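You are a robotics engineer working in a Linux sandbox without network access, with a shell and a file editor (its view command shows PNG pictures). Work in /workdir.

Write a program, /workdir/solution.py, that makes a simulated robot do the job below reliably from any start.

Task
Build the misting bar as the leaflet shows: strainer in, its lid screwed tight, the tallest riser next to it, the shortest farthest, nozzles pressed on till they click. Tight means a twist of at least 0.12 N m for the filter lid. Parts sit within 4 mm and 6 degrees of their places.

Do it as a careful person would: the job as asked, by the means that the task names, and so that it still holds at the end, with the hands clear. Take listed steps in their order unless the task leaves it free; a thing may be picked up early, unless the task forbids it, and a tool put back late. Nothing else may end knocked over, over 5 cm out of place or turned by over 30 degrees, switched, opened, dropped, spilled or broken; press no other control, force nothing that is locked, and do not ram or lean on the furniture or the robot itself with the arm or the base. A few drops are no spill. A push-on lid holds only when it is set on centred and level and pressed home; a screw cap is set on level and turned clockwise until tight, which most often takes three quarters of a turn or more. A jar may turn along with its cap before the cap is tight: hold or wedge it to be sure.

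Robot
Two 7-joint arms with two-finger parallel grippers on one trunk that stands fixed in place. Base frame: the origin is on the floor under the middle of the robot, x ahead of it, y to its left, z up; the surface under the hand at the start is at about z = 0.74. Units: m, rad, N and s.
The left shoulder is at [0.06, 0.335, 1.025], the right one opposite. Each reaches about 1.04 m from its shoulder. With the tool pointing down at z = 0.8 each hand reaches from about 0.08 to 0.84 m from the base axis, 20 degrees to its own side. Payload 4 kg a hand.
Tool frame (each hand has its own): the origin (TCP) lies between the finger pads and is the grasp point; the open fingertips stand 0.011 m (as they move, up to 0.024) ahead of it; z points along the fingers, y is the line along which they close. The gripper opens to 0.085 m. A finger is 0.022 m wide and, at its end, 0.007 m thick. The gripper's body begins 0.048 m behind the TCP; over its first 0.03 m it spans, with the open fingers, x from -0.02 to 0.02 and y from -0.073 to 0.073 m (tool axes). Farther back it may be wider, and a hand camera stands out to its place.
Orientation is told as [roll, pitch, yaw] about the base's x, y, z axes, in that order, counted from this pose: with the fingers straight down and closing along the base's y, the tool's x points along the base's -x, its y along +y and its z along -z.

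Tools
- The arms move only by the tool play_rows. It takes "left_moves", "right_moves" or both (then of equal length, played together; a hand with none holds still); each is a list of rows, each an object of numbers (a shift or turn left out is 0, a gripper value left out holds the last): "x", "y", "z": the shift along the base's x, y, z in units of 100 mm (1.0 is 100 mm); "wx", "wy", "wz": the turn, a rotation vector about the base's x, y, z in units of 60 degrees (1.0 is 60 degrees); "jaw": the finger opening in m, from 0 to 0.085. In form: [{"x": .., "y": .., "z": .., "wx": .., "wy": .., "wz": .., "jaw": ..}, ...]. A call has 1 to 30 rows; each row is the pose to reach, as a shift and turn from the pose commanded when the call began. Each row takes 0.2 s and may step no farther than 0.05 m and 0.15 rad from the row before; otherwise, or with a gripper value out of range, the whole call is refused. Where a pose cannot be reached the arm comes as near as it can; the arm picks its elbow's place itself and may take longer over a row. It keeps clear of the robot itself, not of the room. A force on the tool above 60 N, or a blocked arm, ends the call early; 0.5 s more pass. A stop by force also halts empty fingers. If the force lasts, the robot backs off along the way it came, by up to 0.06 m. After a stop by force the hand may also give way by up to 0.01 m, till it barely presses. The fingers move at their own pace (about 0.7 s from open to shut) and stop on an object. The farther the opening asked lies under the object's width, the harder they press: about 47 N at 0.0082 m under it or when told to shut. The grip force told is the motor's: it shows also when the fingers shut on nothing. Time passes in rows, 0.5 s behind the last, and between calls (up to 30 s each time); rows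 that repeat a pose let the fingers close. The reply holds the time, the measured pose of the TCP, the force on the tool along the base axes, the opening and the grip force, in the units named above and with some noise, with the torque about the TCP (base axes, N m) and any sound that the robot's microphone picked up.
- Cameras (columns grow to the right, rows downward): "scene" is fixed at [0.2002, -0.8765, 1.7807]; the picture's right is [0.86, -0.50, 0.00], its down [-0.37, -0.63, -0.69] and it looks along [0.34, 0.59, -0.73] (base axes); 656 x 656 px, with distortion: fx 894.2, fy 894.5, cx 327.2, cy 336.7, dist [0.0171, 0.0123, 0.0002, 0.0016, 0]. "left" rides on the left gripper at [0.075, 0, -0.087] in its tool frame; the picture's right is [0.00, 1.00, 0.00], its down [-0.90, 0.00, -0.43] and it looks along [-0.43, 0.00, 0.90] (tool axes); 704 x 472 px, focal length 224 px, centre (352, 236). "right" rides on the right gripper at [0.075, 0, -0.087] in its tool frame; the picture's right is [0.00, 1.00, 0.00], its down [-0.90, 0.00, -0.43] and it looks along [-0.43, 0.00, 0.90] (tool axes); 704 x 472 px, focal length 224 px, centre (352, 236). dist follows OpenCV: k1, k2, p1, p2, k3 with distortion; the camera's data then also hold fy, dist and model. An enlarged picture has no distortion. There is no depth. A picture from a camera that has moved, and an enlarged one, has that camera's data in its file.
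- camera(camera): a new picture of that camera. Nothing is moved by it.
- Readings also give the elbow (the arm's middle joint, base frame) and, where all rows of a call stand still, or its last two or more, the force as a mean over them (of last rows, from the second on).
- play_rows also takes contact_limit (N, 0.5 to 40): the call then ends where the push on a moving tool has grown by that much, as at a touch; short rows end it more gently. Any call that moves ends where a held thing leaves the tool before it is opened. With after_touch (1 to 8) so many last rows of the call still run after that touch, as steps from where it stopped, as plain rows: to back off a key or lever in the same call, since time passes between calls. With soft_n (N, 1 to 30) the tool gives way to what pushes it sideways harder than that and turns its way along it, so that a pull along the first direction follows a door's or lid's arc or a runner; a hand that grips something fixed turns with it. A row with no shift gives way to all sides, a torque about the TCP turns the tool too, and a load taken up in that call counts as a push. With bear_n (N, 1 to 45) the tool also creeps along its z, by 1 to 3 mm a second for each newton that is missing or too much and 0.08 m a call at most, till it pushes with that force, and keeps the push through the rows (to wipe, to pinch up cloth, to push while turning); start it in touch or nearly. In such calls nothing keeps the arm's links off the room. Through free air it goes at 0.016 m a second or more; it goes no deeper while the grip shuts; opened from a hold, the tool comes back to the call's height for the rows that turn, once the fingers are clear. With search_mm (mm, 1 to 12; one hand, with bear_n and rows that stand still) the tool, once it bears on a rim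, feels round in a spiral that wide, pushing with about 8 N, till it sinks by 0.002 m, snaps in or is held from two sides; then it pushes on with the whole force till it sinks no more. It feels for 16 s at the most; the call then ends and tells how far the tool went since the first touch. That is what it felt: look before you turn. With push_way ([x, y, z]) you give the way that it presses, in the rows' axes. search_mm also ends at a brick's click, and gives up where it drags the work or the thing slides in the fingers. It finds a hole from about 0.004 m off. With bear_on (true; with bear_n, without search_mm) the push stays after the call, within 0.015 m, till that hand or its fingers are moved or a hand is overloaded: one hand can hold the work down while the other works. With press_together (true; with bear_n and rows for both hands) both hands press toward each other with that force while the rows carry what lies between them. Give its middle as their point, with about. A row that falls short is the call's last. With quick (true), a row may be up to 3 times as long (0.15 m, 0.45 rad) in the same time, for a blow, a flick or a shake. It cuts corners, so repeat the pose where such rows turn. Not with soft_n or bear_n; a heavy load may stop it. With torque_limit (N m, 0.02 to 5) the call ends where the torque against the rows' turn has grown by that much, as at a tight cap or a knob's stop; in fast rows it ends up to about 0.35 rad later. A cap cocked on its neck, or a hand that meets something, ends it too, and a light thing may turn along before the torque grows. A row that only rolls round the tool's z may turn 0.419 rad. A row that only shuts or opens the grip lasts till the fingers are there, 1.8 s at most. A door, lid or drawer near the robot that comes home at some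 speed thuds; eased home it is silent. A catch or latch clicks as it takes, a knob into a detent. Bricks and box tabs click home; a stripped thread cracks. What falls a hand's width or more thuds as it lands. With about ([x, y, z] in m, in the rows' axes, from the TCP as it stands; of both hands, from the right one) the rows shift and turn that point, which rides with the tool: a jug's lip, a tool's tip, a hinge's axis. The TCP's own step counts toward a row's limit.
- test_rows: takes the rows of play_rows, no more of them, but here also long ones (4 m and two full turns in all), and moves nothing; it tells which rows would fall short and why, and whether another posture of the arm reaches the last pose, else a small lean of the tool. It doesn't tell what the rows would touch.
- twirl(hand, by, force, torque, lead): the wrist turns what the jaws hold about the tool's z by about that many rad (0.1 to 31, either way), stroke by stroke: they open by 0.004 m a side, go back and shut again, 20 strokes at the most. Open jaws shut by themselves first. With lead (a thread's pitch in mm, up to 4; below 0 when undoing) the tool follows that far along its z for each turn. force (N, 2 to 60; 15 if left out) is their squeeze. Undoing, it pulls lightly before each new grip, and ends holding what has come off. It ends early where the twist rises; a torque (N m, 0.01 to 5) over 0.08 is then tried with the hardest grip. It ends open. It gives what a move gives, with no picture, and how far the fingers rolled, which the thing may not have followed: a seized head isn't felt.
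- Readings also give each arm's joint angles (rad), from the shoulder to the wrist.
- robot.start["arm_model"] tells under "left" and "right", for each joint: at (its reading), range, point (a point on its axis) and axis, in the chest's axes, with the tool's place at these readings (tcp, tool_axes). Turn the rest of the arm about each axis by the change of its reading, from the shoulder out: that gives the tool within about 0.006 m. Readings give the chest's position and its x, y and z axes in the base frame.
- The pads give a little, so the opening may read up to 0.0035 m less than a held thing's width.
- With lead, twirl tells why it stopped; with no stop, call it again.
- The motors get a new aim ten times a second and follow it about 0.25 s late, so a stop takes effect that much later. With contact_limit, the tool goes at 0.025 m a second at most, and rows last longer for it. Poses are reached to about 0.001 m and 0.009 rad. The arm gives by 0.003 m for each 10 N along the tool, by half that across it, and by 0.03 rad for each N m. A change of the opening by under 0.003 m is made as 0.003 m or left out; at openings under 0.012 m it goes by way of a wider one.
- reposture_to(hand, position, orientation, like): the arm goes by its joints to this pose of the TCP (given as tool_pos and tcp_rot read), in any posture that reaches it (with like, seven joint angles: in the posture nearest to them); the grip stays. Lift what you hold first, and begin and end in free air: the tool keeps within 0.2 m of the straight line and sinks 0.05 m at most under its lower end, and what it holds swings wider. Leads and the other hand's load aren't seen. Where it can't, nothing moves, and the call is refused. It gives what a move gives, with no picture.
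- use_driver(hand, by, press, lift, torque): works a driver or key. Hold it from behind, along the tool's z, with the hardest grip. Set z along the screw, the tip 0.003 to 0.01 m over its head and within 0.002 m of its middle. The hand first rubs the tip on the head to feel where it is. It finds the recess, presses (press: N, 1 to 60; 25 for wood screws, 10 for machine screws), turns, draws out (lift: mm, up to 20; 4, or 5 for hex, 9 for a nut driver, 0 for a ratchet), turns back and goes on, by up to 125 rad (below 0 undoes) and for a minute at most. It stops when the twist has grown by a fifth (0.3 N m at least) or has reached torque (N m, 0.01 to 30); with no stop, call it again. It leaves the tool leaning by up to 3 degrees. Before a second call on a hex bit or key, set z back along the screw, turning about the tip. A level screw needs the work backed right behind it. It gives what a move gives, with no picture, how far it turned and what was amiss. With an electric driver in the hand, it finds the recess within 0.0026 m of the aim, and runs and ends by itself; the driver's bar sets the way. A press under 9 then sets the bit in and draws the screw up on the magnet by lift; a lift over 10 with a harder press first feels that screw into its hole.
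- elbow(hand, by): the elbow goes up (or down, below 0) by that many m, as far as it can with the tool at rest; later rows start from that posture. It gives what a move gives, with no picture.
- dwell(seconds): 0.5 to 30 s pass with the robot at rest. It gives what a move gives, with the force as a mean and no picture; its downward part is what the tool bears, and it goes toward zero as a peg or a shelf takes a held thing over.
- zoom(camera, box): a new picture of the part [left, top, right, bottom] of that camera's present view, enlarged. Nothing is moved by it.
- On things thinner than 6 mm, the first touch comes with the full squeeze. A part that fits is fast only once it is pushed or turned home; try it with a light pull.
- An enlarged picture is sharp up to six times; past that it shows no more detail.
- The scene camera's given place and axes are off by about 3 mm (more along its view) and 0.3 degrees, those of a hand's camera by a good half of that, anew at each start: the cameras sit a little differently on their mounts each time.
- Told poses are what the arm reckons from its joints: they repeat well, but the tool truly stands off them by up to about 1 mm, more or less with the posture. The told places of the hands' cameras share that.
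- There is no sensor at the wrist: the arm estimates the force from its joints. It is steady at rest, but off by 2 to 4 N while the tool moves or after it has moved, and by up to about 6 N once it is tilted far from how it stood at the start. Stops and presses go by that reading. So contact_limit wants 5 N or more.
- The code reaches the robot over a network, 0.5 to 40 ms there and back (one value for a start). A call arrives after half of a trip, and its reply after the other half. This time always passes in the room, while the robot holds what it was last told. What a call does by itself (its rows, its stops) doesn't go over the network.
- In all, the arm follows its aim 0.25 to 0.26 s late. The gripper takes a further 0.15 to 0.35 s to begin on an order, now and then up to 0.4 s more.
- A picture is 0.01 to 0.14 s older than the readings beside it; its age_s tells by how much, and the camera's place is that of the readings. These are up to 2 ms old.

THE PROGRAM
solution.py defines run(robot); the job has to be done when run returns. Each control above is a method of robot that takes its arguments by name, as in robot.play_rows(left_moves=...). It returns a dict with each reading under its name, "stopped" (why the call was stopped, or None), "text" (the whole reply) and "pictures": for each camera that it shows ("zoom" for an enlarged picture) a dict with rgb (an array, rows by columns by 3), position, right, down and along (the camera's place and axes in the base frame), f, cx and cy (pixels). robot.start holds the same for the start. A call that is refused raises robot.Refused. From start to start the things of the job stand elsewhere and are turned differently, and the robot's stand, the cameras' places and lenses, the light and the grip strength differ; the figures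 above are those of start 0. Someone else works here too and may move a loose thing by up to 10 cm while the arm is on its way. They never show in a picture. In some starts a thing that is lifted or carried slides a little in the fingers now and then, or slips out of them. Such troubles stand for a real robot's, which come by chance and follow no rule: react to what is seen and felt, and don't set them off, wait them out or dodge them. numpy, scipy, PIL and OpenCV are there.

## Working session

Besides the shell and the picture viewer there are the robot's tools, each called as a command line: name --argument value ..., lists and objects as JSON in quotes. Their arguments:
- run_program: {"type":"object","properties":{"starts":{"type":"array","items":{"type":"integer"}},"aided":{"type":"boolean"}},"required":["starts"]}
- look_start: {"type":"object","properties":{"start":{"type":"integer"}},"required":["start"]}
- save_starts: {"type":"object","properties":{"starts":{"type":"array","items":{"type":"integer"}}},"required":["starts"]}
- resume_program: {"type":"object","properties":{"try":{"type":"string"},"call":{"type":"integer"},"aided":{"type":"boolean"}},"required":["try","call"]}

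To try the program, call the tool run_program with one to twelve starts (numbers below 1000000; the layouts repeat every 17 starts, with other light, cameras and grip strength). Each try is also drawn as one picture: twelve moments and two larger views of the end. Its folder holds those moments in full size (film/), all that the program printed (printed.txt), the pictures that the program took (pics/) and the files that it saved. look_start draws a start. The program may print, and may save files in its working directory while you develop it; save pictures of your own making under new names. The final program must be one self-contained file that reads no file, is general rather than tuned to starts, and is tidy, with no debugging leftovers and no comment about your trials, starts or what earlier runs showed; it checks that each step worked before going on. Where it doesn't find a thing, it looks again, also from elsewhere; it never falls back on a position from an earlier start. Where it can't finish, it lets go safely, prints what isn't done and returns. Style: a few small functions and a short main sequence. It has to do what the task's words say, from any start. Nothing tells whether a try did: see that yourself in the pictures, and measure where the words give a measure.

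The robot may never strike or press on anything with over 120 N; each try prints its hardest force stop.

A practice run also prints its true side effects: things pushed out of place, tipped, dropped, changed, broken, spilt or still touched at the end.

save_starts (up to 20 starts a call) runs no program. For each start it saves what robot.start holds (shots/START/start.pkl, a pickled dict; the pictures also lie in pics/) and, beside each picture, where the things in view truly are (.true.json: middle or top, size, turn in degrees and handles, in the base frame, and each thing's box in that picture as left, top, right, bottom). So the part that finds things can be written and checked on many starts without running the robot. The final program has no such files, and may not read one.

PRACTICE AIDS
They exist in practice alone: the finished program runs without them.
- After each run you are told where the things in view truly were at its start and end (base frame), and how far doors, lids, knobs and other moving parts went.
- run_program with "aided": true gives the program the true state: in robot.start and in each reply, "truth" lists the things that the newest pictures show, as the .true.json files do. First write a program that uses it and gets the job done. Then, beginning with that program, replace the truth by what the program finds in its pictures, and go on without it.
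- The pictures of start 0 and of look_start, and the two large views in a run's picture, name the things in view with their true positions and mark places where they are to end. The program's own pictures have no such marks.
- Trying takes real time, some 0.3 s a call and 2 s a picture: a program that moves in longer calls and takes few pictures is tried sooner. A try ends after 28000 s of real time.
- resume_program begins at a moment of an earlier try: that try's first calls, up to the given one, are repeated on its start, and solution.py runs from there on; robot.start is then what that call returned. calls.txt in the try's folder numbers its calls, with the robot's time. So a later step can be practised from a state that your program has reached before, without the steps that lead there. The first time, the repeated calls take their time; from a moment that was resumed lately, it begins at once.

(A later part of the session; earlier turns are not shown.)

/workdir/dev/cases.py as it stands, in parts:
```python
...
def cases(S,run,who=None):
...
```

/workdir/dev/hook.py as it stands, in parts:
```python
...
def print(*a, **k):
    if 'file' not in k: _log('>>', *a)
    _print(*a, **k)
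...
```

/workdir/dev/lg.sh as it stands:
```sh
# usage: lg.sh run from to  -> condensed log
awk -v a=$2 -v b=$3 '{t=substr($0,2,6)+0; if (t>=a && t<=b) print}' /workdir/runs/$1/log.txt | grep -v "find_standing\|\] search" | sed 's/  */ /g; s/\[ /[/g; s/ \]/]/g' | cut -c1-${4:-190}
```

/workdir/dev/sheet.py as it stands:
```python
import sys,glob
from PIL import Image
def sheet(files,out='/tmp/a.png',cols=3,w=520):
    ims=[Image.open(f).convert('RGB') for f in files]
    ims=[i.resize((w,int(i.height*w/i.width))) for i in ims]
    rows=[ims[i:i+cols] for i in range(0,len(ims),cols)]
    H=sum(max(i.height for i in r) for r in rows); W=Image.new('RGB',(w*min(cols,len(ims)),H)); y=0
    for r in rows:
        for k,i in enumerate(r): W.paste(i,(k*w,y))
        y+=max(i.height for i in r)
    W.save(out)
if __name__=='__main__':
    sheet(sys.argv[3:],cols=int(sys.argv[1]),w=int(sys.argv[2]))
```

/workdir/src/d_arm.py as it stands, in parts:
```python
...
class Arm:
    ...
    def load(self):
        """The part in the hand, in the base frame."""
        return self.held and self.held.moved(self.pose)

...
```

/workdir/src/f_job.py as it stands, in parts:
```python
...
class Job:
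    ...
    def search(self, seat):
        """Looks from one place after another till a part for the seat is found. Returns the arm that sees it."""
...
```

```bash
cd /workdir; cat > dev/drift.py <<'E'
import pickle,sys,numpy as np
for run in sys.argv[1:]:
    C=pickle.load(open(f'/workdir/runs/{run}/cases.pkl','rb')); last=None; out=[]
    for c in C:
        for t in c['truth'] or []:
            if 'manifold' in t['name']:
                v=np.r_[np.array(t['centre'][:2])*1e3,t.get('yaw',t.get('turn',0))]
                if last is None or abs(v-last).max()>.6: out.append(f"{c['t']:.0f}s {c['who'][:7]} {v.round(1).tolist()}"); last=v
    print(run,' | '.join(out))
E
python3 dev/drift.py 042_start45 042_start44 042_start43 042_start35; grep "install\|tighten\|press \|lowered\|pushed" runs/042_start45/log.txt | sed 's/  */ /g' | cut -c1-150
```

```text
042_start45 17s <genexp [680.0, 0.0, -90.0] | 229s tighten [682.0, 1.0, -90.0] | 598s measure [682.0, 1.0, -89.0]
042_start44 15s <genexp [680.0, 0.0, -90.0] | 230s tighten [681.0, 0.0, -90.0]
042_start43 16s <genexp [680.0, 0.0, -90.0] | 232s tighten [681.0, 0.0, -90.0]
042_start35 17s <genexp [680.0, 0.0, -90.0] | 150s sits [679.0, 0.0, -90.0] | 293s tighten [680.0, 0.0, -90.0] | 416s sits [680.0, 1.0, -90.0] | 651s sits [680.0, 0.0, -90.0]
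[ 17.0] install strainer in the bowl
[ 57.9] lowered depth 35.7 lat [0.6 0.1] F [ 0.9 -0.2 6.1] k 1.000
[ 61.7] install lid on the bowl
[ 92.4] lowered depth 6.2 lat [ 0.1 -0.6] F [ 0.6 -1.8 5.6] k 1.000
[ 96.0] tighten
[ 96.0] press 
[ 119.1] pushed [ 678.6 -122.4 836. ] F [-7.2 -2.2 16.6] from -0.1 click False 0.0/4 0.0/7 0.0/9 0.0/12 0.0/14 0.0/17
[ 229.2] fit#31 tighten filter lid 0.57 foot [680.6 95.1 817. ] tilt 0.1 err [-0.4 1.1 4.8] tilt 0
[ 229.2] install tall riser in its port
[ 268.6] lowered depth 24.4 lat [-0.2 0.9] F [-2.2 7.4 6.5] k 1.000
[ 271.5] pushed [673.2 7.1 916.8] F [-4.8 5.7 15.5] from 2.0 click False 0.0/7 0.0/9 0.0/11 0.0/14
[ 275.0] install medium riser in its port
[ 310.0] lowered depth 19.1 lat [0.6 0.2] F [-1.6 3. 4.4] k 1.000
[ 312.9] pushed [673.5 -54.5 886.5] F [-3.3 2.1 13.1] from 0.2 click False 0.0/7 0.0/9 0.1/11 0.1/13
[ 316.7] install short riser in its port
[ 348.9] lowered depth 24.1 lat [0.1 0.4] F [-0.6 3.5 7.3] k 1.000
[ 351.1] pushed [ 677.5 -118.5 857.5] F [-3.2 2.8 15.8] from 2.1 click False 0.0/9 0.0/11 0.0/14
[ 354.6] install nozzle on the tall riser
[ 400.1] lowered depth -1.1 lat [-0. -0.5] F [1.5 3.7 8.6] k 1.000
[ 408.2] lowered depth 4.8 lat [ 0.5 -1. ] F [-0.7 5.4 6.9] k 1.013
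[ 416.1] pushed [666.5 9.8 926.3] F [ 0.7 6.7 23.3] from 2.5 click True 0.4/6 1.0/8 1.1/10 1.5/11 1.5/13 1.9/15 2.4/17 2.8/19 3.2/19 3.5/21 7.0/21
[ 419.7] install nozzle on the medium riser
[ 475.4] lowered depth -0.9 lat [1. 0.2] F [-0.4 7.8 8.6] k 1.000
[ 483.6] lowered depth 5.8 lat [0.7 0.6] F [-0.1 5.2 8.5] k 1.010
[ 489.4] pushed [674.6 -61.6 901.3] F [-0.3 5.8 21.4] from 3.3 click True 0.2/7 0.5/9 0.7/10 1.1/12 1.5/14 1.7/16 2.2/18 5.6/18
[ 493.2] install nozzle on the short riser
[ 581.2] lowered depth 0.3 lat [0.8 0.1] F [0.3 3.7 9.3] k 1.000
[ 588.3] lowered depth 4.4 lat [-0.3 0.7] F [-0.4 4.6 8.1] k 0.996
[ 597.0] pushed [ 673.8 -127.4 869.8] F [-0.1 4.4 31.8] from 3.3 click False 0.2/8 0.4/9 0.9/10 2.0/12 2.2/14 2.6/17 2.6/18 3.1/20 3.3/22 4.0/24 4.1/2
[ 600.9] press 
[ 616.1] pushed [ 670.3 -128.8 898.7] F [-1.1 5.8 27.5] from 3.8 click True -0.2/2 0.1/5 0.4/7 0.5/9 0.4/12 0.6/13 0.6/16 0.5/19 0.5/21 0.5/24 3.6/24
```

```bash
cd /workdir && grep -n ">>" runs/042_start48/log.txt | cut -c1-80; t=$(grep -m1 ">>" runs/042_start48/log.txt | cut -c2-7); sh dev/lg.sh 042_start48 $(echo "$t - 8" | bc) $(echo "$t + 330" | bc) 170 | grep -v "sits .* True\|look_at nozzle" | head -36
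```

```text
171:[ 576.7] >> Trying again: the right arm stopped: stopped in row 20 (right ha
209:[ 871.1] >> Trying again: no short riser is in sight
261:[1150.2] >> Trying again: the right arm stopped: stopped in row 14 (right ha
294:[1249.5] >> The misting bar is built.bash: bc: command not found
bash: bc: command not found
```

```bash
cd /workdir && sh dev/lg.sh 042_start48 565 960 170 | grep -v "sits .* True\|look_at nozzle" | head -36; sh dev/lg.sh 042_start45 96 232 220; python3 dev/sheet.py 4 260 runs/042_start45/f03[01]* runs/042_start44/*tighten* 
```

```text
[568.5] feel short 0.7 lat [-0.3 0.6] F [0.5 0.4 0.3] 
[572.1] took right p [710.8 -302.1 803.] q 0.22 1.07 0.48 0.95 -0.45 1.22 -1.24 F [0.5 0.8 1.7] gap 30.1 gf 36.9 elb [422. -254. 1225.] opening 50.2 tool tilt 0 beta 160
[572.1] set_down right
[576.7] act play_rows stopped in row 20 (right hand): the held thing left the tool; the commanded pose is now the measured one right p [486.1 -161.9 827.9] q 0.31 0.62 -0
[576.7] >> Trying again: the right arm stopped: stopped in row 20 (right hand): the held thing left the tool; the commanded pose is now the measured one
[579.5] inspect
[584.2] sits short riser in its port False 0.33 [619.7 -78.6 790.1] err [-41.6 -23.9 52.1] tilt 58
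[593.2] sits short riser in its port False 0.28 [629.2 -55.4 788.6] err [-31.3 -0.2 50.6] tilt 58
[593.2] install short riser in its port
[600.9] fit#98 find_fallen short riser 0.36 foot [625.7 -23.3 758.8] tilt 0.1 err [-35.2 31.7 20.8] tilt 58
[600.9] fit#99 find_fallen short riser 0.31 foot [625.7 -23.3 759.2] tilt 0.1 err [-35.2 31.8 21.2] tilt 58
[600.9] fit#100 rod short riser 0.62 foot [693.3 -71.5 763.5] tilt 62.4 err [-0.8 -1.7 3.5] tilt 58
[600.9] fit#101 rod short riser 0.52 foot [627.6 -42.4 801.9] tilt 118.5 err [-0.4 -1.9 3.4] tilt 58
[641.7] fit#103 find_fallen short riser 0.38 foot [624.2 -88.4 756.8] tilt 0.2 err [-36.7 -33.3 18.8] tilt 58
[641.7] fit#104 find_fallen short riser 0.34 foot [624.1 -88.7 757.] tilt 0.3 err [-36.6 -33.6 19.] tilt 58
[680.0] fit#106 find_fallen short riser 0.46 foot [639.5 -31.1 755.9] tilt 0.0 err [-21.5 23.9 17.9] tilt 58
[680.0] fit#107 find_fallen short riser 0.49 foot [639.3 -31. 755.7] tilt 0.2 err [-21.8 23.8 17.7] tilt 58
[680.0] fit#108 rod short riser 0.51 foot [639.1 -46.3 797.7] tilt 118.0 err [11.8 -4.7 -0.6] tilt 58
[709.1] fit#109 find_fallen short riser 0.39 foot [614.6 -77.7 758.1] tilt 0.0 err [-46.4 -22.7 20.1] tilt 58
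[709.1] fit#110 find_fallen short riser 0.33 foot [614.7 -77.7 758.1] tilt 0.0 err [-46.3 -22.7 20.1] tilt 58
[744.4] fit#112 find_fallen short riser 0.41 foot [622.7 -45. 756.2] tilt 0.1 err [-38.3 10. 18.2] tilt 58
[744.4] fit#113 find_fallen short riser 0.40 foot [622.7 -45.1 756.] tilt 0.1 err [-38.3 10. 18.] tilt 58
[791.3] fit#115 find_fallen short riser 0.38 foot [645.4 -23. 757.6] tilt 0.1 err [-15.5 32. 19.6] tilt 58
[791.3] fit#116 find_fallen short riser 0.37 foot [645.3 -22.3 757.9] tilt 0.1 err [-15.6 32.7 19.9] tilt 58
[791.3] fit#117 rod short riser 0.50 foot [615.9 -48.4 796.5] tilt 111.6 err [-7. 5.1 2.4] tilt 58
[828.5] fit#118 find_fallen short riser 0.41 foot [631.5 -50.4 758.2] tilt 0.1 err [-29.6 4.6 20.2] tilt 58
[828.5] fit#119 find_fallen short riser 0.34 foot [631.7 -50. 758.9] tilt 0.2 err [-29.5 4.9 20.9] tilt 58
[828.5] fit#120 rod short riser 0.59 foot [692.4 -62.4 765.] tilt 64.3 err [-3.6 4.5 3.8] tilt 58
[828.5] fit#121 rod short riser 0.52 foot [615.8 -37.1 803.5] tilt 117.6 err [-10.8 6.1 5.5] tilt 58
[871.1] fit#123 find_fallen short riser 0.44 foot [653.6 -67.3 755.5] tilt 0.1 err [-7.4 -12.3 17.5] tilt 58
[871.1] fit#124 find_fallen short riser 0.39 foot [654.2 -68.1 754.8] tilt 0.0 err [-6.8 -13.1 16.8] tilt 58
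[871.1] >> Trying again: no short riser is in sight
[871.1] inspect
[902.3] sits short riser in its port False 0.34 [619.7 -79.1 789.9] err [-41.7 -24.1 51.9] tilt 58
[910.3] sits short riser in its port False 0.38 [635.4 -58.7 786.1] err [-25.4 -3.7 48.1] tilt 58
[910.3] install short riser in its port
[96.0] sits lid on the bowl True 0.75 [678.2 92.3 824.9] err [-1.8 -0.7 3.7] tilt 0
[96.0] tighten
[96.0] press 
[114.7] feel short 7.5 lat [0.4 -0.] F [0.5 0.4 1.3] stop
[119.1] pushed [678.6 -122.4 836.] F [-7.2 -2.2 16.6] from -0.1 click False 0.0/4 0.0/7 0.0/9 0.0/12 0.0/14 0.0/17
[126.5] fit#30 embrace_lid filter lid 0.58 foot [679.9 92. 825.2] tilt 0.0 err [-0.1 -2. 4.] tilt 0
[130.1] feel short 0.9 lat [0.3 0.6] F [0.9 1.7 1.4] 
[198.5] act twirl None left p [681.6 94.2 847.5] q 0.18 1.09 -0.56 0.80 0.51 1.35 2.81 F [2.1 -0.2 1.2] gap 73.9 gf 0.1 elb [427. 268. 1222.] 15.708 
[226.4] act twirl the twist at the wrist rose to the torque asked for left p [681.2 94.3 847.5] q 0.24 1.05 -0.37 0.82 0.34 1.31 1.83 F [1.2 0.1 0.2] gap 73.9 gf 0.1 elb [416. 248. 1235.] 2.496 
[229.2] fit#31 tighten filter lid 0.57 foot [680.6 95.1 817.] tilt 0.1 err [-0.4 1.1 4.8] tilt 0
[229.2] install tall riser in its port
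```

View /tmp/a.png

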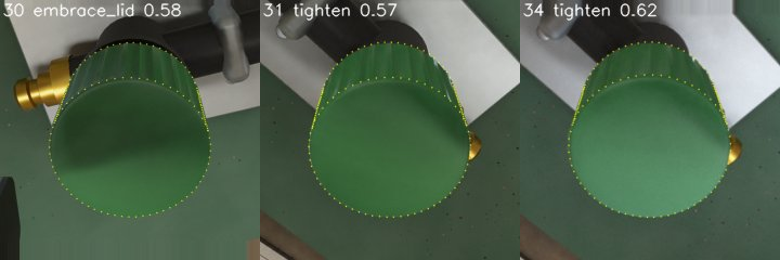

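```bash
cd /workdir && python3 - <<'E'
import pickle,numpy as np
C=pickle.load(open('/workdir/runs/042_start48/cases.pkl','rb')); last=None
for c in C:
    for t in c['truth'] or []:
        if 'short' in t['name']:
            v=np.r_[np.array(t['centre'])*1e3,t['tilt']]
            if last is None or abs(v-last).max()>2: print(f"{c['t']:.0f}s {c['who'][:12]} {v.round().tolist()}"); last=v
    if c['t']>600: break
E
sh dev/lg.sh 042_start48 395 572 170 | grep -v "look_at nozzle\|measure_held\|insert" | head -40
```

```text
15s <genexpr> [570.0, -167.0, 797.0, 0.0]
363s measure_held [579.0, -116.0, 860.0, 10.0]
365s measure_held [641.0, -62.0, 869.0, 9.0]
377s sits [661.0, -56.0, 779.0, 58.0]
[397.2] took right p [570.4 -204.4 815.5] q 0.51 0.79 0.46 1.55 -0.41 0.90 -1.27 F [1.5 1.4 1.] gap 20.3 gf 36.4 elb [324. -188. 1320.] opening 35.8 tool tilt 0 beta 90
[408.3] act reposture_to None right p [663. -226.6 885.1] q 0.41 1.16 0.20 2.25 -0.24 -1.77 -0.24 F [0.5 -0.9 3.3] gap 20.3 gf 36.7 elb [417. -181. 1190.] 
[411.1] presented heading 60 right p [667.7 -73.7 978.1] q 0.30 1.00 0.51 1.84 0.92 -1.72 -0.54 F [0.5 -2.7 1.4] gap 20.3 gf 36.8 elb [401. -229. 1250.]
[418.9] lowered depth -0.4 lat [0.9 1.1] F [1.8 -3.4 7.8] k 1.000
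[428.4] lowered depth 7.0 lat [0.1 1.5] F [-0.4 -1.9 9.7] k 1.005
[433.4] act play_rows None right p [621.7 50.3 931.4] q 0.51 1.06 0.36 1.92 0.68 -1.63 -0.35 F [0.3 -3.4 20.7] gap 20.3 gf 36.9 elb [385. -154. 1227.] : snap
[433.4] pushed [621.7 50.3 931.4] F [0.3 -3.4 20.7] from 3.4 click True 0.2/9 0.2/11 0.7/11 0.9/12 1.5/15 3.6/15 5.2/17
[437.0] sits nozzle on the tall riser True 0.77 [628.9 61.7 920.3] err [-1.3 -2.6 1.3] tilt 0
[437.0] install nozzle on the medium riser
[448.6] act reposture_to None right p [533.3 -238.5 1065.1] q 0.38 0.23 0.22 1.57 -0.04 1.09 -0.07 F [1.5 0.5 0.8] gap 31.1 gf 0.1 elb [152. -300. 1434.] 
[466.6] feel short 1.1 lat [-0.6 -0.3] F [-0.1 0.4 1.3] 
[469.6] took right p [788.3 -216.1 800.6] q 0.15 1.05 0.06 0.98 -0.15 0.82 0.31 F [2.2 -0.9 1.4] gap 28.0 gf 36.5 elb [421. -280. 1235.] opening 44.0 tool tilt 17 beta -1
[469.6] set_down right
[480.4] feel short 3.2 lat [0.3 -0.] F [-0.5 0.1 1.3] stop
[500.4] feel short 0.9 lat [-0.2 -0.8] F [-0.3 1.1 2.1] 
[503.4] took right p [440.3 -144.8 802.8] q 0.57 0.61 0.17 1.92 -0.16 0.62 -0.56 F [-1.4 -0.5 0.4] gap 20.3 gf 36.7 elb [267. -203. 1369.] opening 35.9 tool tilt 0 beta 9
[512.1] act reposture_to None right p [662.5 -227.2 884.5] q 0.41 1.16 0.20 2.25 -0.24 -1.76 -0.25 F [1.6 -0.3 2.4] gap 20.3 gf 36.9 elb [416. -180. 1190.] 
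[514.8] presented heading 60 right p [669.4 -137.9 945.1] q 0.11 1.07 0.42 1.80 1.05 -1.76 -0.45 F [-0.3 -3. 1.6] gap 20.3 gf 37.0 elb [428. -297. 1226.]
[522.5] lowered depth -1.5 lat [0. 0.9] F [0.7 -2.7 7.4] k 1.000
[530.0] lowered depth 5.9 lat [0.4 0.9] F [1.4 -2.9 6.2] k 1.018
[537.2] act play_rows None right p [621.7 -14.5 898.1] q 0.31 1.13 0.27 1.94 0.83 -1.69 -0.23 F [1.8 -2.2 22.1] gap 20.3 gf 37.2 elb [424. -220. 1204.] : snap
[537.2] pushed [621.7 -14.5 898.1] F [1.8 -2.2 22.1] from 2.2 click True 0.1/5 0.2/6 0.4/9 0.6/12 1.2/14 1.4/16 1.9/19 2.4/20 2.5/22 6.4/20
[541.0] sits nozzle on the medium riser True 0.77 [629.2 -3.3 890.2] err [-0.9 -2.5 1.2] tilt 0
[541.0] install nozzle on the short riser
[552.2] act reposture_to None right p [533.2 -238.4 1064.5] q 0.40 0.23 0.24 1.57 -0.04 1.08 -0.07 F [0.2 0. 0.6] gap 31.5 gf 0.1 elb [152. -297. 1434.] 
[568.5] feel short 0.7 lat [-0.3 0.6] F [0.5 0.4 0.3] 
```

```bash
cd /workdir && sh dev/lg.sh 042_start48 340 396 190 | grep -v "look_at nozzle" | head -20; n=$(awk '{t=substr($0,2,6)+0} t>360 && t<378' runs/042_start48/log.txt | grep -o "fit#[0-9]*" | tr -d 'fit#' | head -1); python3 dev/sheet.py 5 260 $(for k in 0 1 2 3 4; do ls runs/042_start48/f$(printf %03d $((n+k)))_*; done)
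```

```text
[340.9] sits medium riser in its port True 0.77 [630.2 -1. 789.] err [-0.3 0.9 -0.] tilt 0
[340.9] install short riser in its port
[354.1] fit#63 look_again short riser 0.75 foot [570.9 -166. 755.8] tilt 0.1 err [-0.1 1. -0.2] tilt 0
[357.9] feel short 0.5 lat [-0.3 0.4] F [-0.8 1. 2.6] 
[360.9] took right p [571.4 -165.7 862.8] q 0.39 0.70 0.14 1.45 -0.10 0.99 0.14 F [0.5 0. 1.2] gap 9.5 gf 36.2 elb [315. -231. 1345.] opening 30.9 tool tilt 0 beta -0
[362.7] fit#64 measure_held short riser 0.53 foot [565.4 -123.1 842.] tilt 13.3 err [-6.9 -0.4 21.9] tilt 10
[362.7] presented heading 40 right p [580.1 -109.4 917.4] q 0.43 0.70 0.06 1.26 -0.04 1.17 0.32 F [0.7 0.4 -0.1] gap 10.1 gf 36.9 elb [309. -222. 1346.]
[362.7] fit#65 insert port 0.87 foot [630.5 -65.8 789.4] tilt 0.0 
[365.3] fit#66 insert port 0.62 foot [630.5 -65.8 789.] tilt 0.0 
[365.3] fit#67 measure_held short riser 0.45 foot [630.4 -66.1 848.1] tilt 1.2 err [-11.2 -3.5 20.1] tilt 9
[373.6] lowered depth 28.8 lat [-0.2 -0.] F [2.9 2.4 2.9] k 1.000
[373.6] pushed [631.2 -63.3 862.3] F [2.9 2.4 2.9] from 2.4 click False 
[377.1] sits short riser in its port True 0.45 [640.6 -58.5 793.5] err [-20.8 -1.9 55.5] tilt 58
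[377.1] install nozzle on the tall riser
[394.1] feel short 0.3 lat [0.2 -0.3] F [1.1 -0.1 1.5] 
```

View /tmp/a.png

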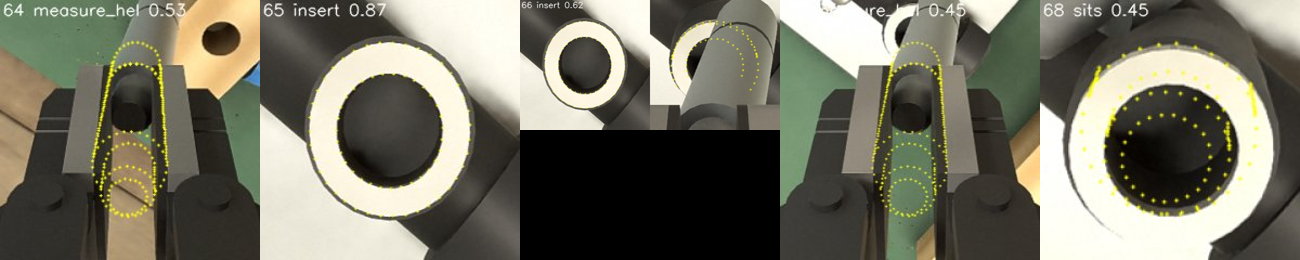

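```bash
cd /workdir && cat > dev/stats.py <<'E'
import re,glob,sys,numpy as np,collections
H=collections.defaultdict(list)
for f in sorted(sum((glob.glob(f'/workdir/runs/{p}*/log.txt') for p in sys.argv[1:]),[])):
    for l in open(f):
        m=re.search(r'sits (\w+).*?(riser|bowl|port)? (True|False) ([\d.]+) \[(.*?)\] err \[(.*?)\] tilt (\d+)',l)
        if m:
            e=np.array(m[6].split(),float); kind='riser' if 'in its port' in l else m[1]
            H['sits '+kind,'there' if np.linalg.norm(e[:2])<14 and abs(e[2])<14 and int(m[7])<8 else 'absent'].append(float(m[4]))
        m=re.search(r'measure_held (\w+) ?(\w*) ([\d.]+) foot.*err \[(.*?)\]',l)
        if m:
            e=np.array(m[4].split(),float); H['held '+(m[2] or m[1]),'ok' if np.linalg.norm(e)<9 else 'off'].append(float(m[3]))
for k in sorted(H):
    v=np.sort(H[k]); print(k,len(v),'low',v[:8].tolist(),'median',np.median(v).round(2),'high',v[-6:].tolist())
E
python3 dev/stats.py 02[7-9] 03 04
```

```text
('held lid', 'ok') 61 low [0.45, 0.5, 0.51, 0.53, 0.54, 0.54, 0.55, 0.55] median 0.64 high [0.72, 0.72, 0.73, 0.73, 0.73, 0.8]
('held nozzle', 'off') 2 low [0.24, 0.28] median 0.26 high [0.24, 0.28]
('held nozzle', 'ok') 308 low [0.74, 0.75, 0.76, 0.76, 0.76, 0.76, 0.77, 0.77] median 0.82 high [0.87, 0.88, 0.88, 0.88, 0.88, 0.88]
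('held riser', 'off') 4 low [0.45, 0.53, 0.54, 0.59] median 0.54 high [0.45, 0.53, 0.54, 0.59]
('held riser', 'ok') 250 low [0.55, 0.57, 0.58, 0.59, 0.61, 0.62, 0.62, 0.62] median 0.76 high [0.82, 0.83, 0.83, 0.83, 0.83, 0.83]
('held strainer', 'ok') 52 low [0.65, 0.75, 0.76, 0.76, 0.76, 0.76, 0.78, 0.78] median 0.81 high [0.84, 0.84, 0.84, 0.84, 0.85, 0.85]
('sits lid', 'absent') 10 low [0.07, 0.07, 0.09, 0.1, 0.1, 0.15, 0.21, 0.21] median 0.12 high [0.1, 0.15, 0.21, 0.21, 0.23, 0.25]
('sits lid', 'there') 69 low [0.42, 0.43, 0.43, 0.44, 0.44, 0.45, 0.46, 0.46] median 0.6 high [0.75, 0.75, 0.77, 0.77, 0.78, 0.8]
('sits nozzle', 'absent') 100 low [0.0, 0.0, 0.0, 0.0, 0.0, 0.0, 0.0, 0.0] median 0.14 high [0.25, 0.25, 0.26, 0.26, 0.29, 0.31]
('sits nozzle', 'there') 283 low [0.0, 0.0, 0.0, 0.0, 0.68, 0.69, 0.71, 0.71] median 0.77 high [0.83, 0.83, 0.83, 0.84, 0.84, 0.84]
('sits riser', 'absent') 99 low [0.12, 0.13, 0.16, 0.17, 0.17, 0.17, 0.17, 0.17] median 0.31 high [0.42, 0.42, 0.44, 0.44, 0.44, 0.45]
('sits riser', 'there') 376 low [0.0, 0.0, 0.0, 0.0, 0.0, 0.0, 0.0, 0.0] median 0.76 high [0.82, 0.82, 0.82, 0.82, 0.83, 0.84]
('sits strainer', 'absent') 44 low [0.26, 0.28, 0.29, 0.29, 0.29, 0.3, 0.3, 0.3] median 0.5 high [0.61, 0.62, 0.62, 0.63, 0.63, 0.63]
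('sits strainer', 'there') 39 low [0.19, 0.2, 0.23, 0.26, 0.28, 0.3, 0.34, 0.68] median 0.75 high [0.8, 0.8, 0.81, 0.81, 0.81, 0.83]
```

```bash
cd /workdir && wc -l src/*.py && cat src/a_head.py src/b_vision.py
```

```text
  213 src/a_head.py
  207 src/b_vision.py
  247 src/c_scene.py
  219 src/d_arm.py
  178 src/e_plan.py
  385 src/f_job.py
 1449 total
"""Builds the misting bar: strainer, filter lid, three risers and three nozzles."""
import heapq
from collections import Counter
from dataclasses import dataclass, replace
from functools import cache, cached_property
from itertools import islice, product, takewhile

import cv2
import numpy as np
from scipy.spatial.transform import Rotation

MM = 1e-3
X, Y, Z = np.eye(3)
TABLE_Z, BOARD_Z, PLATE_Z, RACK_Z = 0.740, 0.752, 0.758, 0.780


class Trouble(Exception):
    """A step did not go as planned."""


# ---------------------------------------------------------------- geometry

def unit(v):
    return v / np.maximum(np.linalg.norm(v, axis=-1, keepdims=True), 1e-12)


def turn(rotvec):
    return Rotation.from_rotvec(rotvec).as_matrix()


def angle(a, b):
    return np.arctan2(np.linalg.norm(np.cross(a, b)), a @ b)


def swing(a, b):
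    """Rotation vector of the shortest turn that takes direction a to direction b."""
    return unit(np.cross(a, b) + 1e-9 * np.cross(a, [0.6, 0.7, 0.4])) * angle(a, b)


def around(count):
    return np.arange(count) * 2 * np.pi / count


def circle(radius, count):
    """Points on a level circle about the origin."""
    return radius * np.c_[np.cos(around(count)), np.sin(around(count)), np.zeros(count)]


@dataclass(frozen=True, eq=False)
class Pose:
    """A frame: its origin p and its axes, the columns of R."""
    p: np.ndarray
    R: np.ndarray

    def __matmul__(self, other):
        return Pose(self.place(other.p), self.R @ other.R)

    def __add__(self, shift):
        return Pose(self.p + shift, self.R)

    def place(self, points):
        return self.p + np.asarray(points) @ self.R.T

    def local(self, points):
        return (points - self.p) @ self.R

    def inverse(self):
        return Pose(-self.p @ self.R, self.R.T)


@dataclass(frozen=True, eq=False)
class Solid:
    """A box about a frame's origin, or with two half sizes a cylinder along its z."""
    frame: Pose
    half: tuple

    def distance(self, points):
        local = self.frame.local(points)
        if len(self.half) == 2:
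            local = np.stack([np.hypot(local[..., 0], local[..., 1]), local[..., 2]], -1)
        beyond = abs(local) - self.half
        return np.linalg.norm(beyond.clip(0), axis=-1) + beyond.max(-1).clip(None, 0)


def block(frame, low, high):
    return Solid(Pose(frame.place(np.add(low, high) / 2), frame.R), tuple(np.subtract(high, low) / 2))


def clearance(points, solids):
    return min((solid.distance(points).min() for solid in solids), default=np.inf)


@dataclass(frozen=True, eq=False)
class Shape:
    """A body of revolution: its section as (radius, height over the foot) in mm."""
    name: str
    section: tuple
    crown: float = 1.0      # how much of its top shows when it stands in a socket
    grips: tuple = ()       # heights at which to take it
    jaw: float = 0.0        # the opening asked for to hold it
    bands: tuple = ()       # (colour, from height, to height in mm, weight), the most telling one first

    @cached_property
    def corners(self):
        return np.array(self.section) * MM

    @cached_property
    def radius(self):
        return self.corners[:, 0].max()

    @cached_property
    def length(self):
        return self.corners[:, 1].max()

    @cached_property
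    def waist(self):
        """The height at which it has its most telling colour."""
        return np.mean(self.bands[0][1:3]) * MM

    @cached_property
    def raster(self):
        """The inside of the section in cells of 0.1 mm, with an empty border."""
        cells = np.zeros((round(self.length * 1e4) + 3, round(self.radius * 1e4) + 3), np.uint8)
        cv2.fillPoly(cells, [np.round(self.corners * 1e4 + [0, 1]).astype(np.int32)], 1)
        return cv2.erode(cells, np.ones((3, 3), np.uint8))

    def contains(self, points):
        row = np.clip(points[..., 2] * 1e4 + 1.5, 0, self.raster.shape[0] - 1)
        col = np.clip(np.hypot(points[..., 0], points[..., 1]) * 1e4 + 0.5, 0, self.raster.shape[1] - 1)
        return self.raster[row.astype(int), col.astype(int)] > 0


def riser(name, length):
    section = ((0, 0), (7.45, 0), (7.45, 22.6), (7.45, 23.4), (7.45, length - 12), (5, length - 12), (5, length - 2),
               (3.5, length), (0, length))
    return Shape(name, section, crown=0.03, grips=((length - 30) * MM, 0.05))


RISERS = riser("tall riser", 142), riser("medium riser", 112), riser("short riser", 82)
STRAINER = Shape("strainer", ((0, 0), (12.5, 0), (14.4, 2), (14.4, 8), (13.8, 8.2), (13.8, 37.8), (14.4, 38),
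                              (14.4, 50), (12.5, 52), (0, 52)), crown=0.012, grips=(0.047,), jaw=0.023,
                 bands=(("red", 38, 52, 1), ("grey", 8.2, 37.8, 0.3), ("red", 0, 8, 1)))
LID = Shape("filter lid", ((0, 20), (21, 20), (21, 0), (25.3, 0), (25.2, 33.6), (0, 33.6)),
            grips=(0.018,), jaw=0.045, bands=(("lid", 0, 34, 1),))
NOZZLE = Shape("nozzle", ((0, 12), (5.3, 12), (5.3, 0), (9.95, 0), (9.95, 17.9), (5.8, 23), (4.1, 23.1), (4.1, 26.9),
                          (0, 28)), grips=(0.009, 0.012), bands=(("blue", 0, 23, 1), ("brass", 23.1, 28, 3)))
BOWL = Shape("bowl", ((15.1, 0), (20.1, 0), (20.1, 38), (15.1, 38)), crown=0.002)
PORT = Shape("port", ((7.7, 0), (11.7, 0), (11.7, 19.5), (11.7, 23.5), (7.7, 23.5)), crown=0.0045)


@dataclass(frozen=True, eq=False)
class Seat:
    """The place of one part in the finished bar."""
    name: str
    shape: Shape
    host: Shape         # what the part goes into or onto; its foot is at SOCKET_Z
    y: float            # along the manifold, from its middle
    rim: float          # the part starts to go in this high over the host's foot
    depth: float        # and then goes this far
    force: float        # under at most this push
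    entered: float = 3.2 * MM       # felt deeper than this, it is in the opening and not on the rim


SOCKET_Z, BOWL_Y, PORT_YS = 0.789, 0.0935, (0.0135, -0.0515, -0.1165)
STRAINER_SEAT = Seat("strainer in the bowl", STRAINER, BOWL, BOWL_Y, BOWL.length, BOWL.length, 0)
LID_SEAT = Seat("lid on the bowl", LID, STRAINER, BOWL_Y, BOWL.length, 0.007, 0)
RISER_SEATS = [Seat(f"{r.name} in its port", r, PORT, y, PORT.length, PORT.length, 12) for r, y in zip(RISERS, PORT_YS)]
NOZZLE_SEATS = [Seat(f"nozzle on the {r.name}", NOZZLE, r, y, r.length, 0.012, 28, 1.8 * MM)
                for r, y in zip(RISERS, PORT_YS)]
SEATS = [STRAINER_SEAT, LID_SEAT, *RISER_SEATS, *NOZZLE_SEATS]


@dataclass(frozen=True, eq=False)
class Part:
    """A shape in its place. The lowest `hidden` metres of it are out of sight."""
    shape: Shape
    foot: np.ndarray
    axis: np.ndarray
    hidden: float = -1.0
    score: float = 0.0

    def at(self, height):
        return self.foot + height * self.axis

    @property
    def middle(self):
        """The middle of what is in sight."""
        return self.at((max(self.hidden, 0) + self.shape.length) / 2)

    @cached_property
    def frame(self):
        return Pose(self.foot, turn(swing(Z, self.axis)))

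    @cached_property
    def solid(self):
        return Solid(self.frame + self.axis * self.shape.length / 2, (self.shape.radius, self.shape.length / 2))

    def moved(self, pose):
        return replace(self, foot=pose.place(self.foot), axis=pose.R @ self.axis)

    def shifted(self, shift):
        return replace(self, foot=self.foot + shift)

    def turned(self, rotation, pivot):
        return self.moved(Pose(pivot - rotation @ pivot, rotation))

    def surface(self, low=0.0, high=1.0):
        """Points round the corners of its section, between two heights."""
        corners = self.shape.corners[abs(2 * self.shape.corners[:, 1] - low - high) < high - low + 1e-5]
        r, z, a = np.broadcast_arrays(*corners.T[..., None], around(20))
        return self.frame.place(np.stack([r * np.cos(a), r * np.sin(a), z], -1).reshape(-1, 3))


# ---------------------------------------------------------------- pictures

def ramp(value, low, high):
    return np.clip((value - low) / (high - low), 0, 1)


class Picture:
    def __init__(self, data, held=None):
        self.held = held
        self.rgb = data["rgb"].astype(np.float32)
        self.eye = np.array(data["position"])
        self.axes = np.array([data["right"], data["down"], data["along"]])
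        self.f, self.centre = data["f"], np.array([data["cx"], data["cy"]])

    def project(self, points):
        local = (points - self.eye) @ self.axes.T
        return self.centre + self.f * local[..., :2] / np.maximum(local[..., 2:], MM)

    def pixel(self, point):
        """The width in metres that a pixel covers at this point."""
        return max((point - self.eye) @ self.axes[2], MM) / self.f

    def shows(self, points):
        """Which of the points lie within the picture and not behind a part in the hand."""
        where = self.project(points)
        inside = ((where > 3) & (where < np.array(self.rgb.shape[1::-1]) - 3)).all(-1)
        if self.held is None:
            return inside
        rays = points[:, None] + (self.eye - points[:, None]) * np.linspace(0, 1, 60)[:, None]
        return inside & (self.held.solid.distance(rays).min(1) > 1.5 * MM)

    def sample(self, image, points):
        """The image's values at a 2-d array of points, NaN outside it."""
        where = (self.project(points) - 0.5).astype(np.float32)
        return cv2.remap(image, where, None, cv2.INTER_LINEAR, borderValue=(np.nan,) * 4)

    @cached_property
    def tone(self):
        return cv2.GaussianBlur(self.rgb, (0, 0), 1.0)

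    @cached_property
    def colours(self):
        """For each colour that matters, how much every pixel looks like it, from 0 to 1."""
        total = self.rgb.sum(-1) + 10
        r, g, b = np.moveaxis(self.rgb, -1, 0) / total
        green, warm, light = 2 * g - r - b, r - b, total / 775
        plain, grey = ramp(green, 0.11, 0.06), ramp(abs(green), 0.1, 0.05) * ramp(abs(warm), 0.14, 0.06)
        blue, window = ramp(warm, -0.09, -0.16), np.ones((17, 17))
        thin_and_cool = cv2.morphologyEx(cv2.blur(-warm - green, (3, 3)), cv2.MORPH_TOPHAT, window)
        ground = cv2.morphologyEx(light, cv2.MORPH_CLOSE, window)
        dim_on_white = ramp(light / ground, 0.93, 0.85) * ramp(light / ground, 0.4, 0.55) * ramp(ground, 0.58, 0.71)
        return {"board": 1 - plain, "lid": ramp(green, 0.18, 0.25), "red": ramp(green, -0.05, -0.11), "blue": blue,
                "brass": ramp(warm, 0.18, 0.3), "grey": grey, "light": light * plain,
                "rod": np.maximum(ramp(thin_and_cool, 0.03, 0.09) * (1 - blue), dim_on_white * grey)}


def outline(part, picture):
    """Points on the edges of a part that the picture can show, and the ways across these edges."""
    frame, corners = part.frame, part.shape.corners
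    view = frame.local(picture.eye)
    rows = [(r, z, a, 0, 0, 1) for r, z in corners if r > 0 for a in around(int(16 + 2 * r / MM))]
    for (r1, z1), (r2, z2) in zip(corners, corners[1:]):
        if z2 - z1 < MM:
            continue
        slope = (r2 - r1) / (z2 - z1)
        cosine = (r1 + slope * (view[2] - z1)) / (np.hypot(*view[:2]) + 1e-9)
        if abs(cosine) < 1:
            rows += [(r1 + slope * (z - z1), z, np.arctan2(view[1], view[0]) + side * np.arccos(cosine), slope, 1, 0)
                     for z in np.arange(z1 + 0.6 * MM, z2, 1.5 * MM) for side in (-1, 1)]
    r, z, a, outward, upward, sideways = np.array(rows).T
    cos, sin = np.cos(a), np.sin(a)
    points = np.c_[r * cos, r * sin, z]
    tangents = np.c_[outward * cos - sideways * sin, outward * sin + sideways * cos, upward]
    sight = unit(view - points)
    rays = points[:, None] + sight[:, None] * np.geomspace(0.3 * MM, 0.15, 40)[:, None]
    shown = (z > part.hidden) & ~part.shape.contains(rays).any(1)
    points, across = frame.place(points), unit(np.cross(tangents, sight)) @ frame.R.T
    shown &= picture.shows(points)
    return points[shown], across[shown]


def edge_offsets(picture, points, across, reach):
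    """How far from each point the picture has its edge, and how clear that edge is."""
    offsets, step = np.linspace(-reach, reach, 21, retstep=True)
    tones = picture.sample(picture.tone, points[:, None] + across[:, None] * offsets[:, None])
    slope = np.nan_to_num(np.linalg.norm(tones[:, 2:] - tones[:, :-2], axis=-1))
    before, here, after = slope[:, :-2], slope[:, 1:-1], slope[:, 2:]
    peaks = here * ((here > before) & (here >= after)) * np.exp(-2 * (offsets[2:-2] / reach) ** 2)
    best = np.arange(len(points)), peaks.argmax(1)
    fine = 0.5 * (before - after)[best] / np.minimum((before - 2 * here + after)[best], -1e-6)
    span = min(2 * step / picture.pixel(points.mean(0)), 2.5)
    contrast = here[best] / span / np.sqrt(np.nan_to_num(tones[:, 10]).mean(-1) + 10)
    return offsets[2:-2][best[1]] + step * fine.clip(-1, 1), (peaks[best] > 0) * ramp(contrast, 0.1, 0.6)


def fit(guess, pictures, loose, reach):
    """Moves a part till its outline lies on the pictures' edges, and scores the match from 0 to 1.

    `loose` tells how far off the guess may be in x, y, z and in lean; edges are sought within `reach` of it.
    """
    part, drift = guess, np.zeros(6)
    stiffness = np.diag(1 / np.array([*loose, loose[3], loose[3]]) ** 2)
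    for stage in np.minimum(np.linspace(0, 1.3, 12), 1):
        normal, right, matches = stiffness.copy(), -stiffness @ drift, []
        for picture in pictures:
            pixel = picture.pixel(part.middle)
            width = reach ** (1 - stage) * (4 * pixel) ** stage
            points, across = outline(part, picture)
            if len(points) < 8:
                continue
            offset, clear = edge_offsets(picture, points, across, width)
            levers = np.c_[across, np.cross(points - part.middle, across)]
            weighted = levers.T * clear / (1 + (4 * offset / width) ** 2) * 3 / width ** 2
            normal += weighted @ levers
            right += weighted @ offset
            matches.extend(clear * np.exp(-(offset / max(1.5 * pixel, 0.3 * MM)) ** 2))
        step = np.linalg.solve(normal, right)
        drift += step
        part = part.turned(turn(step[3:]), part.middle).shifted(step[:3])
    return replace(part, score=sum(matches) / (len(matches) + 10))


def slide_to_colours(guesses, picture, reach=20):
    """Shifts each guess across the picture to where its colours match best, and scores that."""
    shape = guesses[0].shape
    cell = shape.radius / 20 / picture.pixel(guesses[0].middle)
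    corners = np.vstack([picture.project(g.surface()) for g in guesses])
    origin, size = corners.min(0), (np.ptp(corners, axis=0) / cell).astype(int) + 2
    grid = np.float32(origin + cell * np.mgrid[-reach:size[0] + reach, -reach:size[1] + reach].T - 0.5)
    seen = [weight * (cv2.remap(picture.colours[colour], grid, None, cv2.INTER_LINEAR, borderValue=0.35) - 0.4)
            for colour, _, _, weight in shape.bands]
    for guess in guesses:
        canvas, level = np.full(size[::-1], -1, np.int16), guess.frame.local(picture.eye)[2] / MM
        for k in np.argsort([-abs((low + high) / 2 - level) for _, low, high, _ in shape.bands]):
            points = (picture.project(guess.surface(*np.array(shape.bands[k][1:3]) * MM)) - origin) / cell
            cv2.fillConvexPoly(canvas, cv2.convexHull(np.round(points).astype(np.int32)), int(k))
        gain = sum(cv2.matchTemplate(view, np.float32(canvas == k), cv2.TM_CCORR) for k, view in enumerate(seen))
        _, best, _, at = cv2.minMaxLoc(gain)
        shift = (np.array(at) - reach) * cell * picture.pixel(guess.middle) @ picture.axes[:2]
        yield replace(guess.shifted(shift), score=best / 1000)


def slide_to_edges(guesses, picture, reach):
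    """Shifts each guess across the picture to the few places where its outline covers edges best, and scores that."""
    step = max(picture.pixel(guesses[0].middle), reach / 30, 0.4 * MM)
    ticks = np.arange(-int(reach / step), int(reach / step) + 1) * step
    shifts = ticks[:, None, None] * picture.axes[0] + ticks[:, None] * picture.axes[1]
    for guess in guesses:
        points, across = outline(guess, picture)
        if len(points) < 8:
            continue
        cells = np.round(picture.project(points) * picture.pixel(guess.middle) / (1.5 * step))
        _, distinct = np.unique(cells, axis=0, return_index=True)
        one, other = (picture.sample(picture.tone, shifts.reshape(-1, 1, 3) + (points + side * across)[distinct])
                      for side in (-step, step))
        contrast = np.nan_to_num(np.linalg.norm(one - other, axis=-1) / np.sqrt(one + other + 20).mean(-1))
        score = np.float32((np.sqrt(ramp(contrast, 0.1, 1.5)) - 0.55).sum(1) / 150).reshape(shifts.shape[:2])
        peaks = np.argwhere(score == cv2.dilate(score, np.ones((3, 3))))
        for peak in sorted(map(tuple, peaks), key=lambda cell: -score[cell])[:3]:
            yield replace(guess.shifted(shifts[peak]), score=score[peak])


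def locate(guesses, picture, loose, trust=0.05, reach=0.012):
    """The best fit that can be made from the guesses. The first is the likeliest and has a head start, `trust`."""
    if guesses[0].shape.bands and guesses[0].hidden < 0:
        rough, doubt = list(slide_to_colours(guesses, picture)), max(guesses[0].shape.radius / 4, 3.5 * MM)
    else:
        rough, doubt = [replace(guesses[0], score=-1), *slide_to_edges(guesses, picture, reach)], 1.5 * MM
    chosen, least = rough[:1], max(part.score for part in rough) - 0.15
    for part in sorted(rough, key=lambda p: -p.score):
        if part.score > least and all(angle(part.axis, other.axis) > 0.3 or
                                      np.linalg.norm(part.middle - other.middle) > 0.7 * doubt for other in chosen):
            chosen.append(part)
    fits = [fit(part, [picture], loose, doubt) for part in chosen[:7]]
    return max(fits, key=lambda part: part.score + trust * (part is fits[0]))


CELL = 2 * MM
GRID = np.stack(np.meshgrid(np.arange(0.14, 1.0, CELL), np.arange(-0.75, 0.75, CELL), indexing="ij"), -1)


def match(pictures, colour, z, inside, outside, yaws=(0,), where=True, apart=0.02):
    """Yields (score, pose), best first, where on the level z a pattern has the colour and its surround has not.

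    Both are lists of rectangles: x, y, half width in x, half width in y.
    """
    points = np.dstack([GRID, np.full(GRID.shape[:2], z)])
    view = np.fmax.reduce([p.sample(p.colours[colour], points) for p in pictures])
    where, view = where & np.isfinite(view), np.nan_to_num(view)
    cells = int(max(np.hypot(abs(x) + u, abs(y) + v) for x, y, u, v in outside) / CELL)
    offsets = np.moveaxis(np.mgrid[-cells:cells + 1, -cells:cells + 1], 0, -1) * CELL
    best, best_yaw = np.full(view.shape, -np.inf), np.zeros(view.shape)
    for yaw in yaws:
        local = offsets @ turn(yaw * Z)[:2, :2]
        inner, outer = (np.max([ramp((box[2:] - abs(local - box[:2])).min(-1), -CELL / 2, CELL / 2)
                                for box in boxes], 0) for boxes in (inside, outside))
        outer *= 1 - inner
        score = cv2.filter2D(view, -1, inner / inner.sum() - outer / outer.sum())
        best_yaw[score > best] = yaw
        best = np.maximum(best, score)
    best[~where] = -np.inf
    while True:
        cell = np.unravel_index(best.argmax(), best.shape)
        yield best[cell], Pose(points[cell], turn(best_yaw[cell] * Z))
        best[np.linalg.norm(GRID - GRID[cell], axis=-1) < apart] = -np.inf
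```

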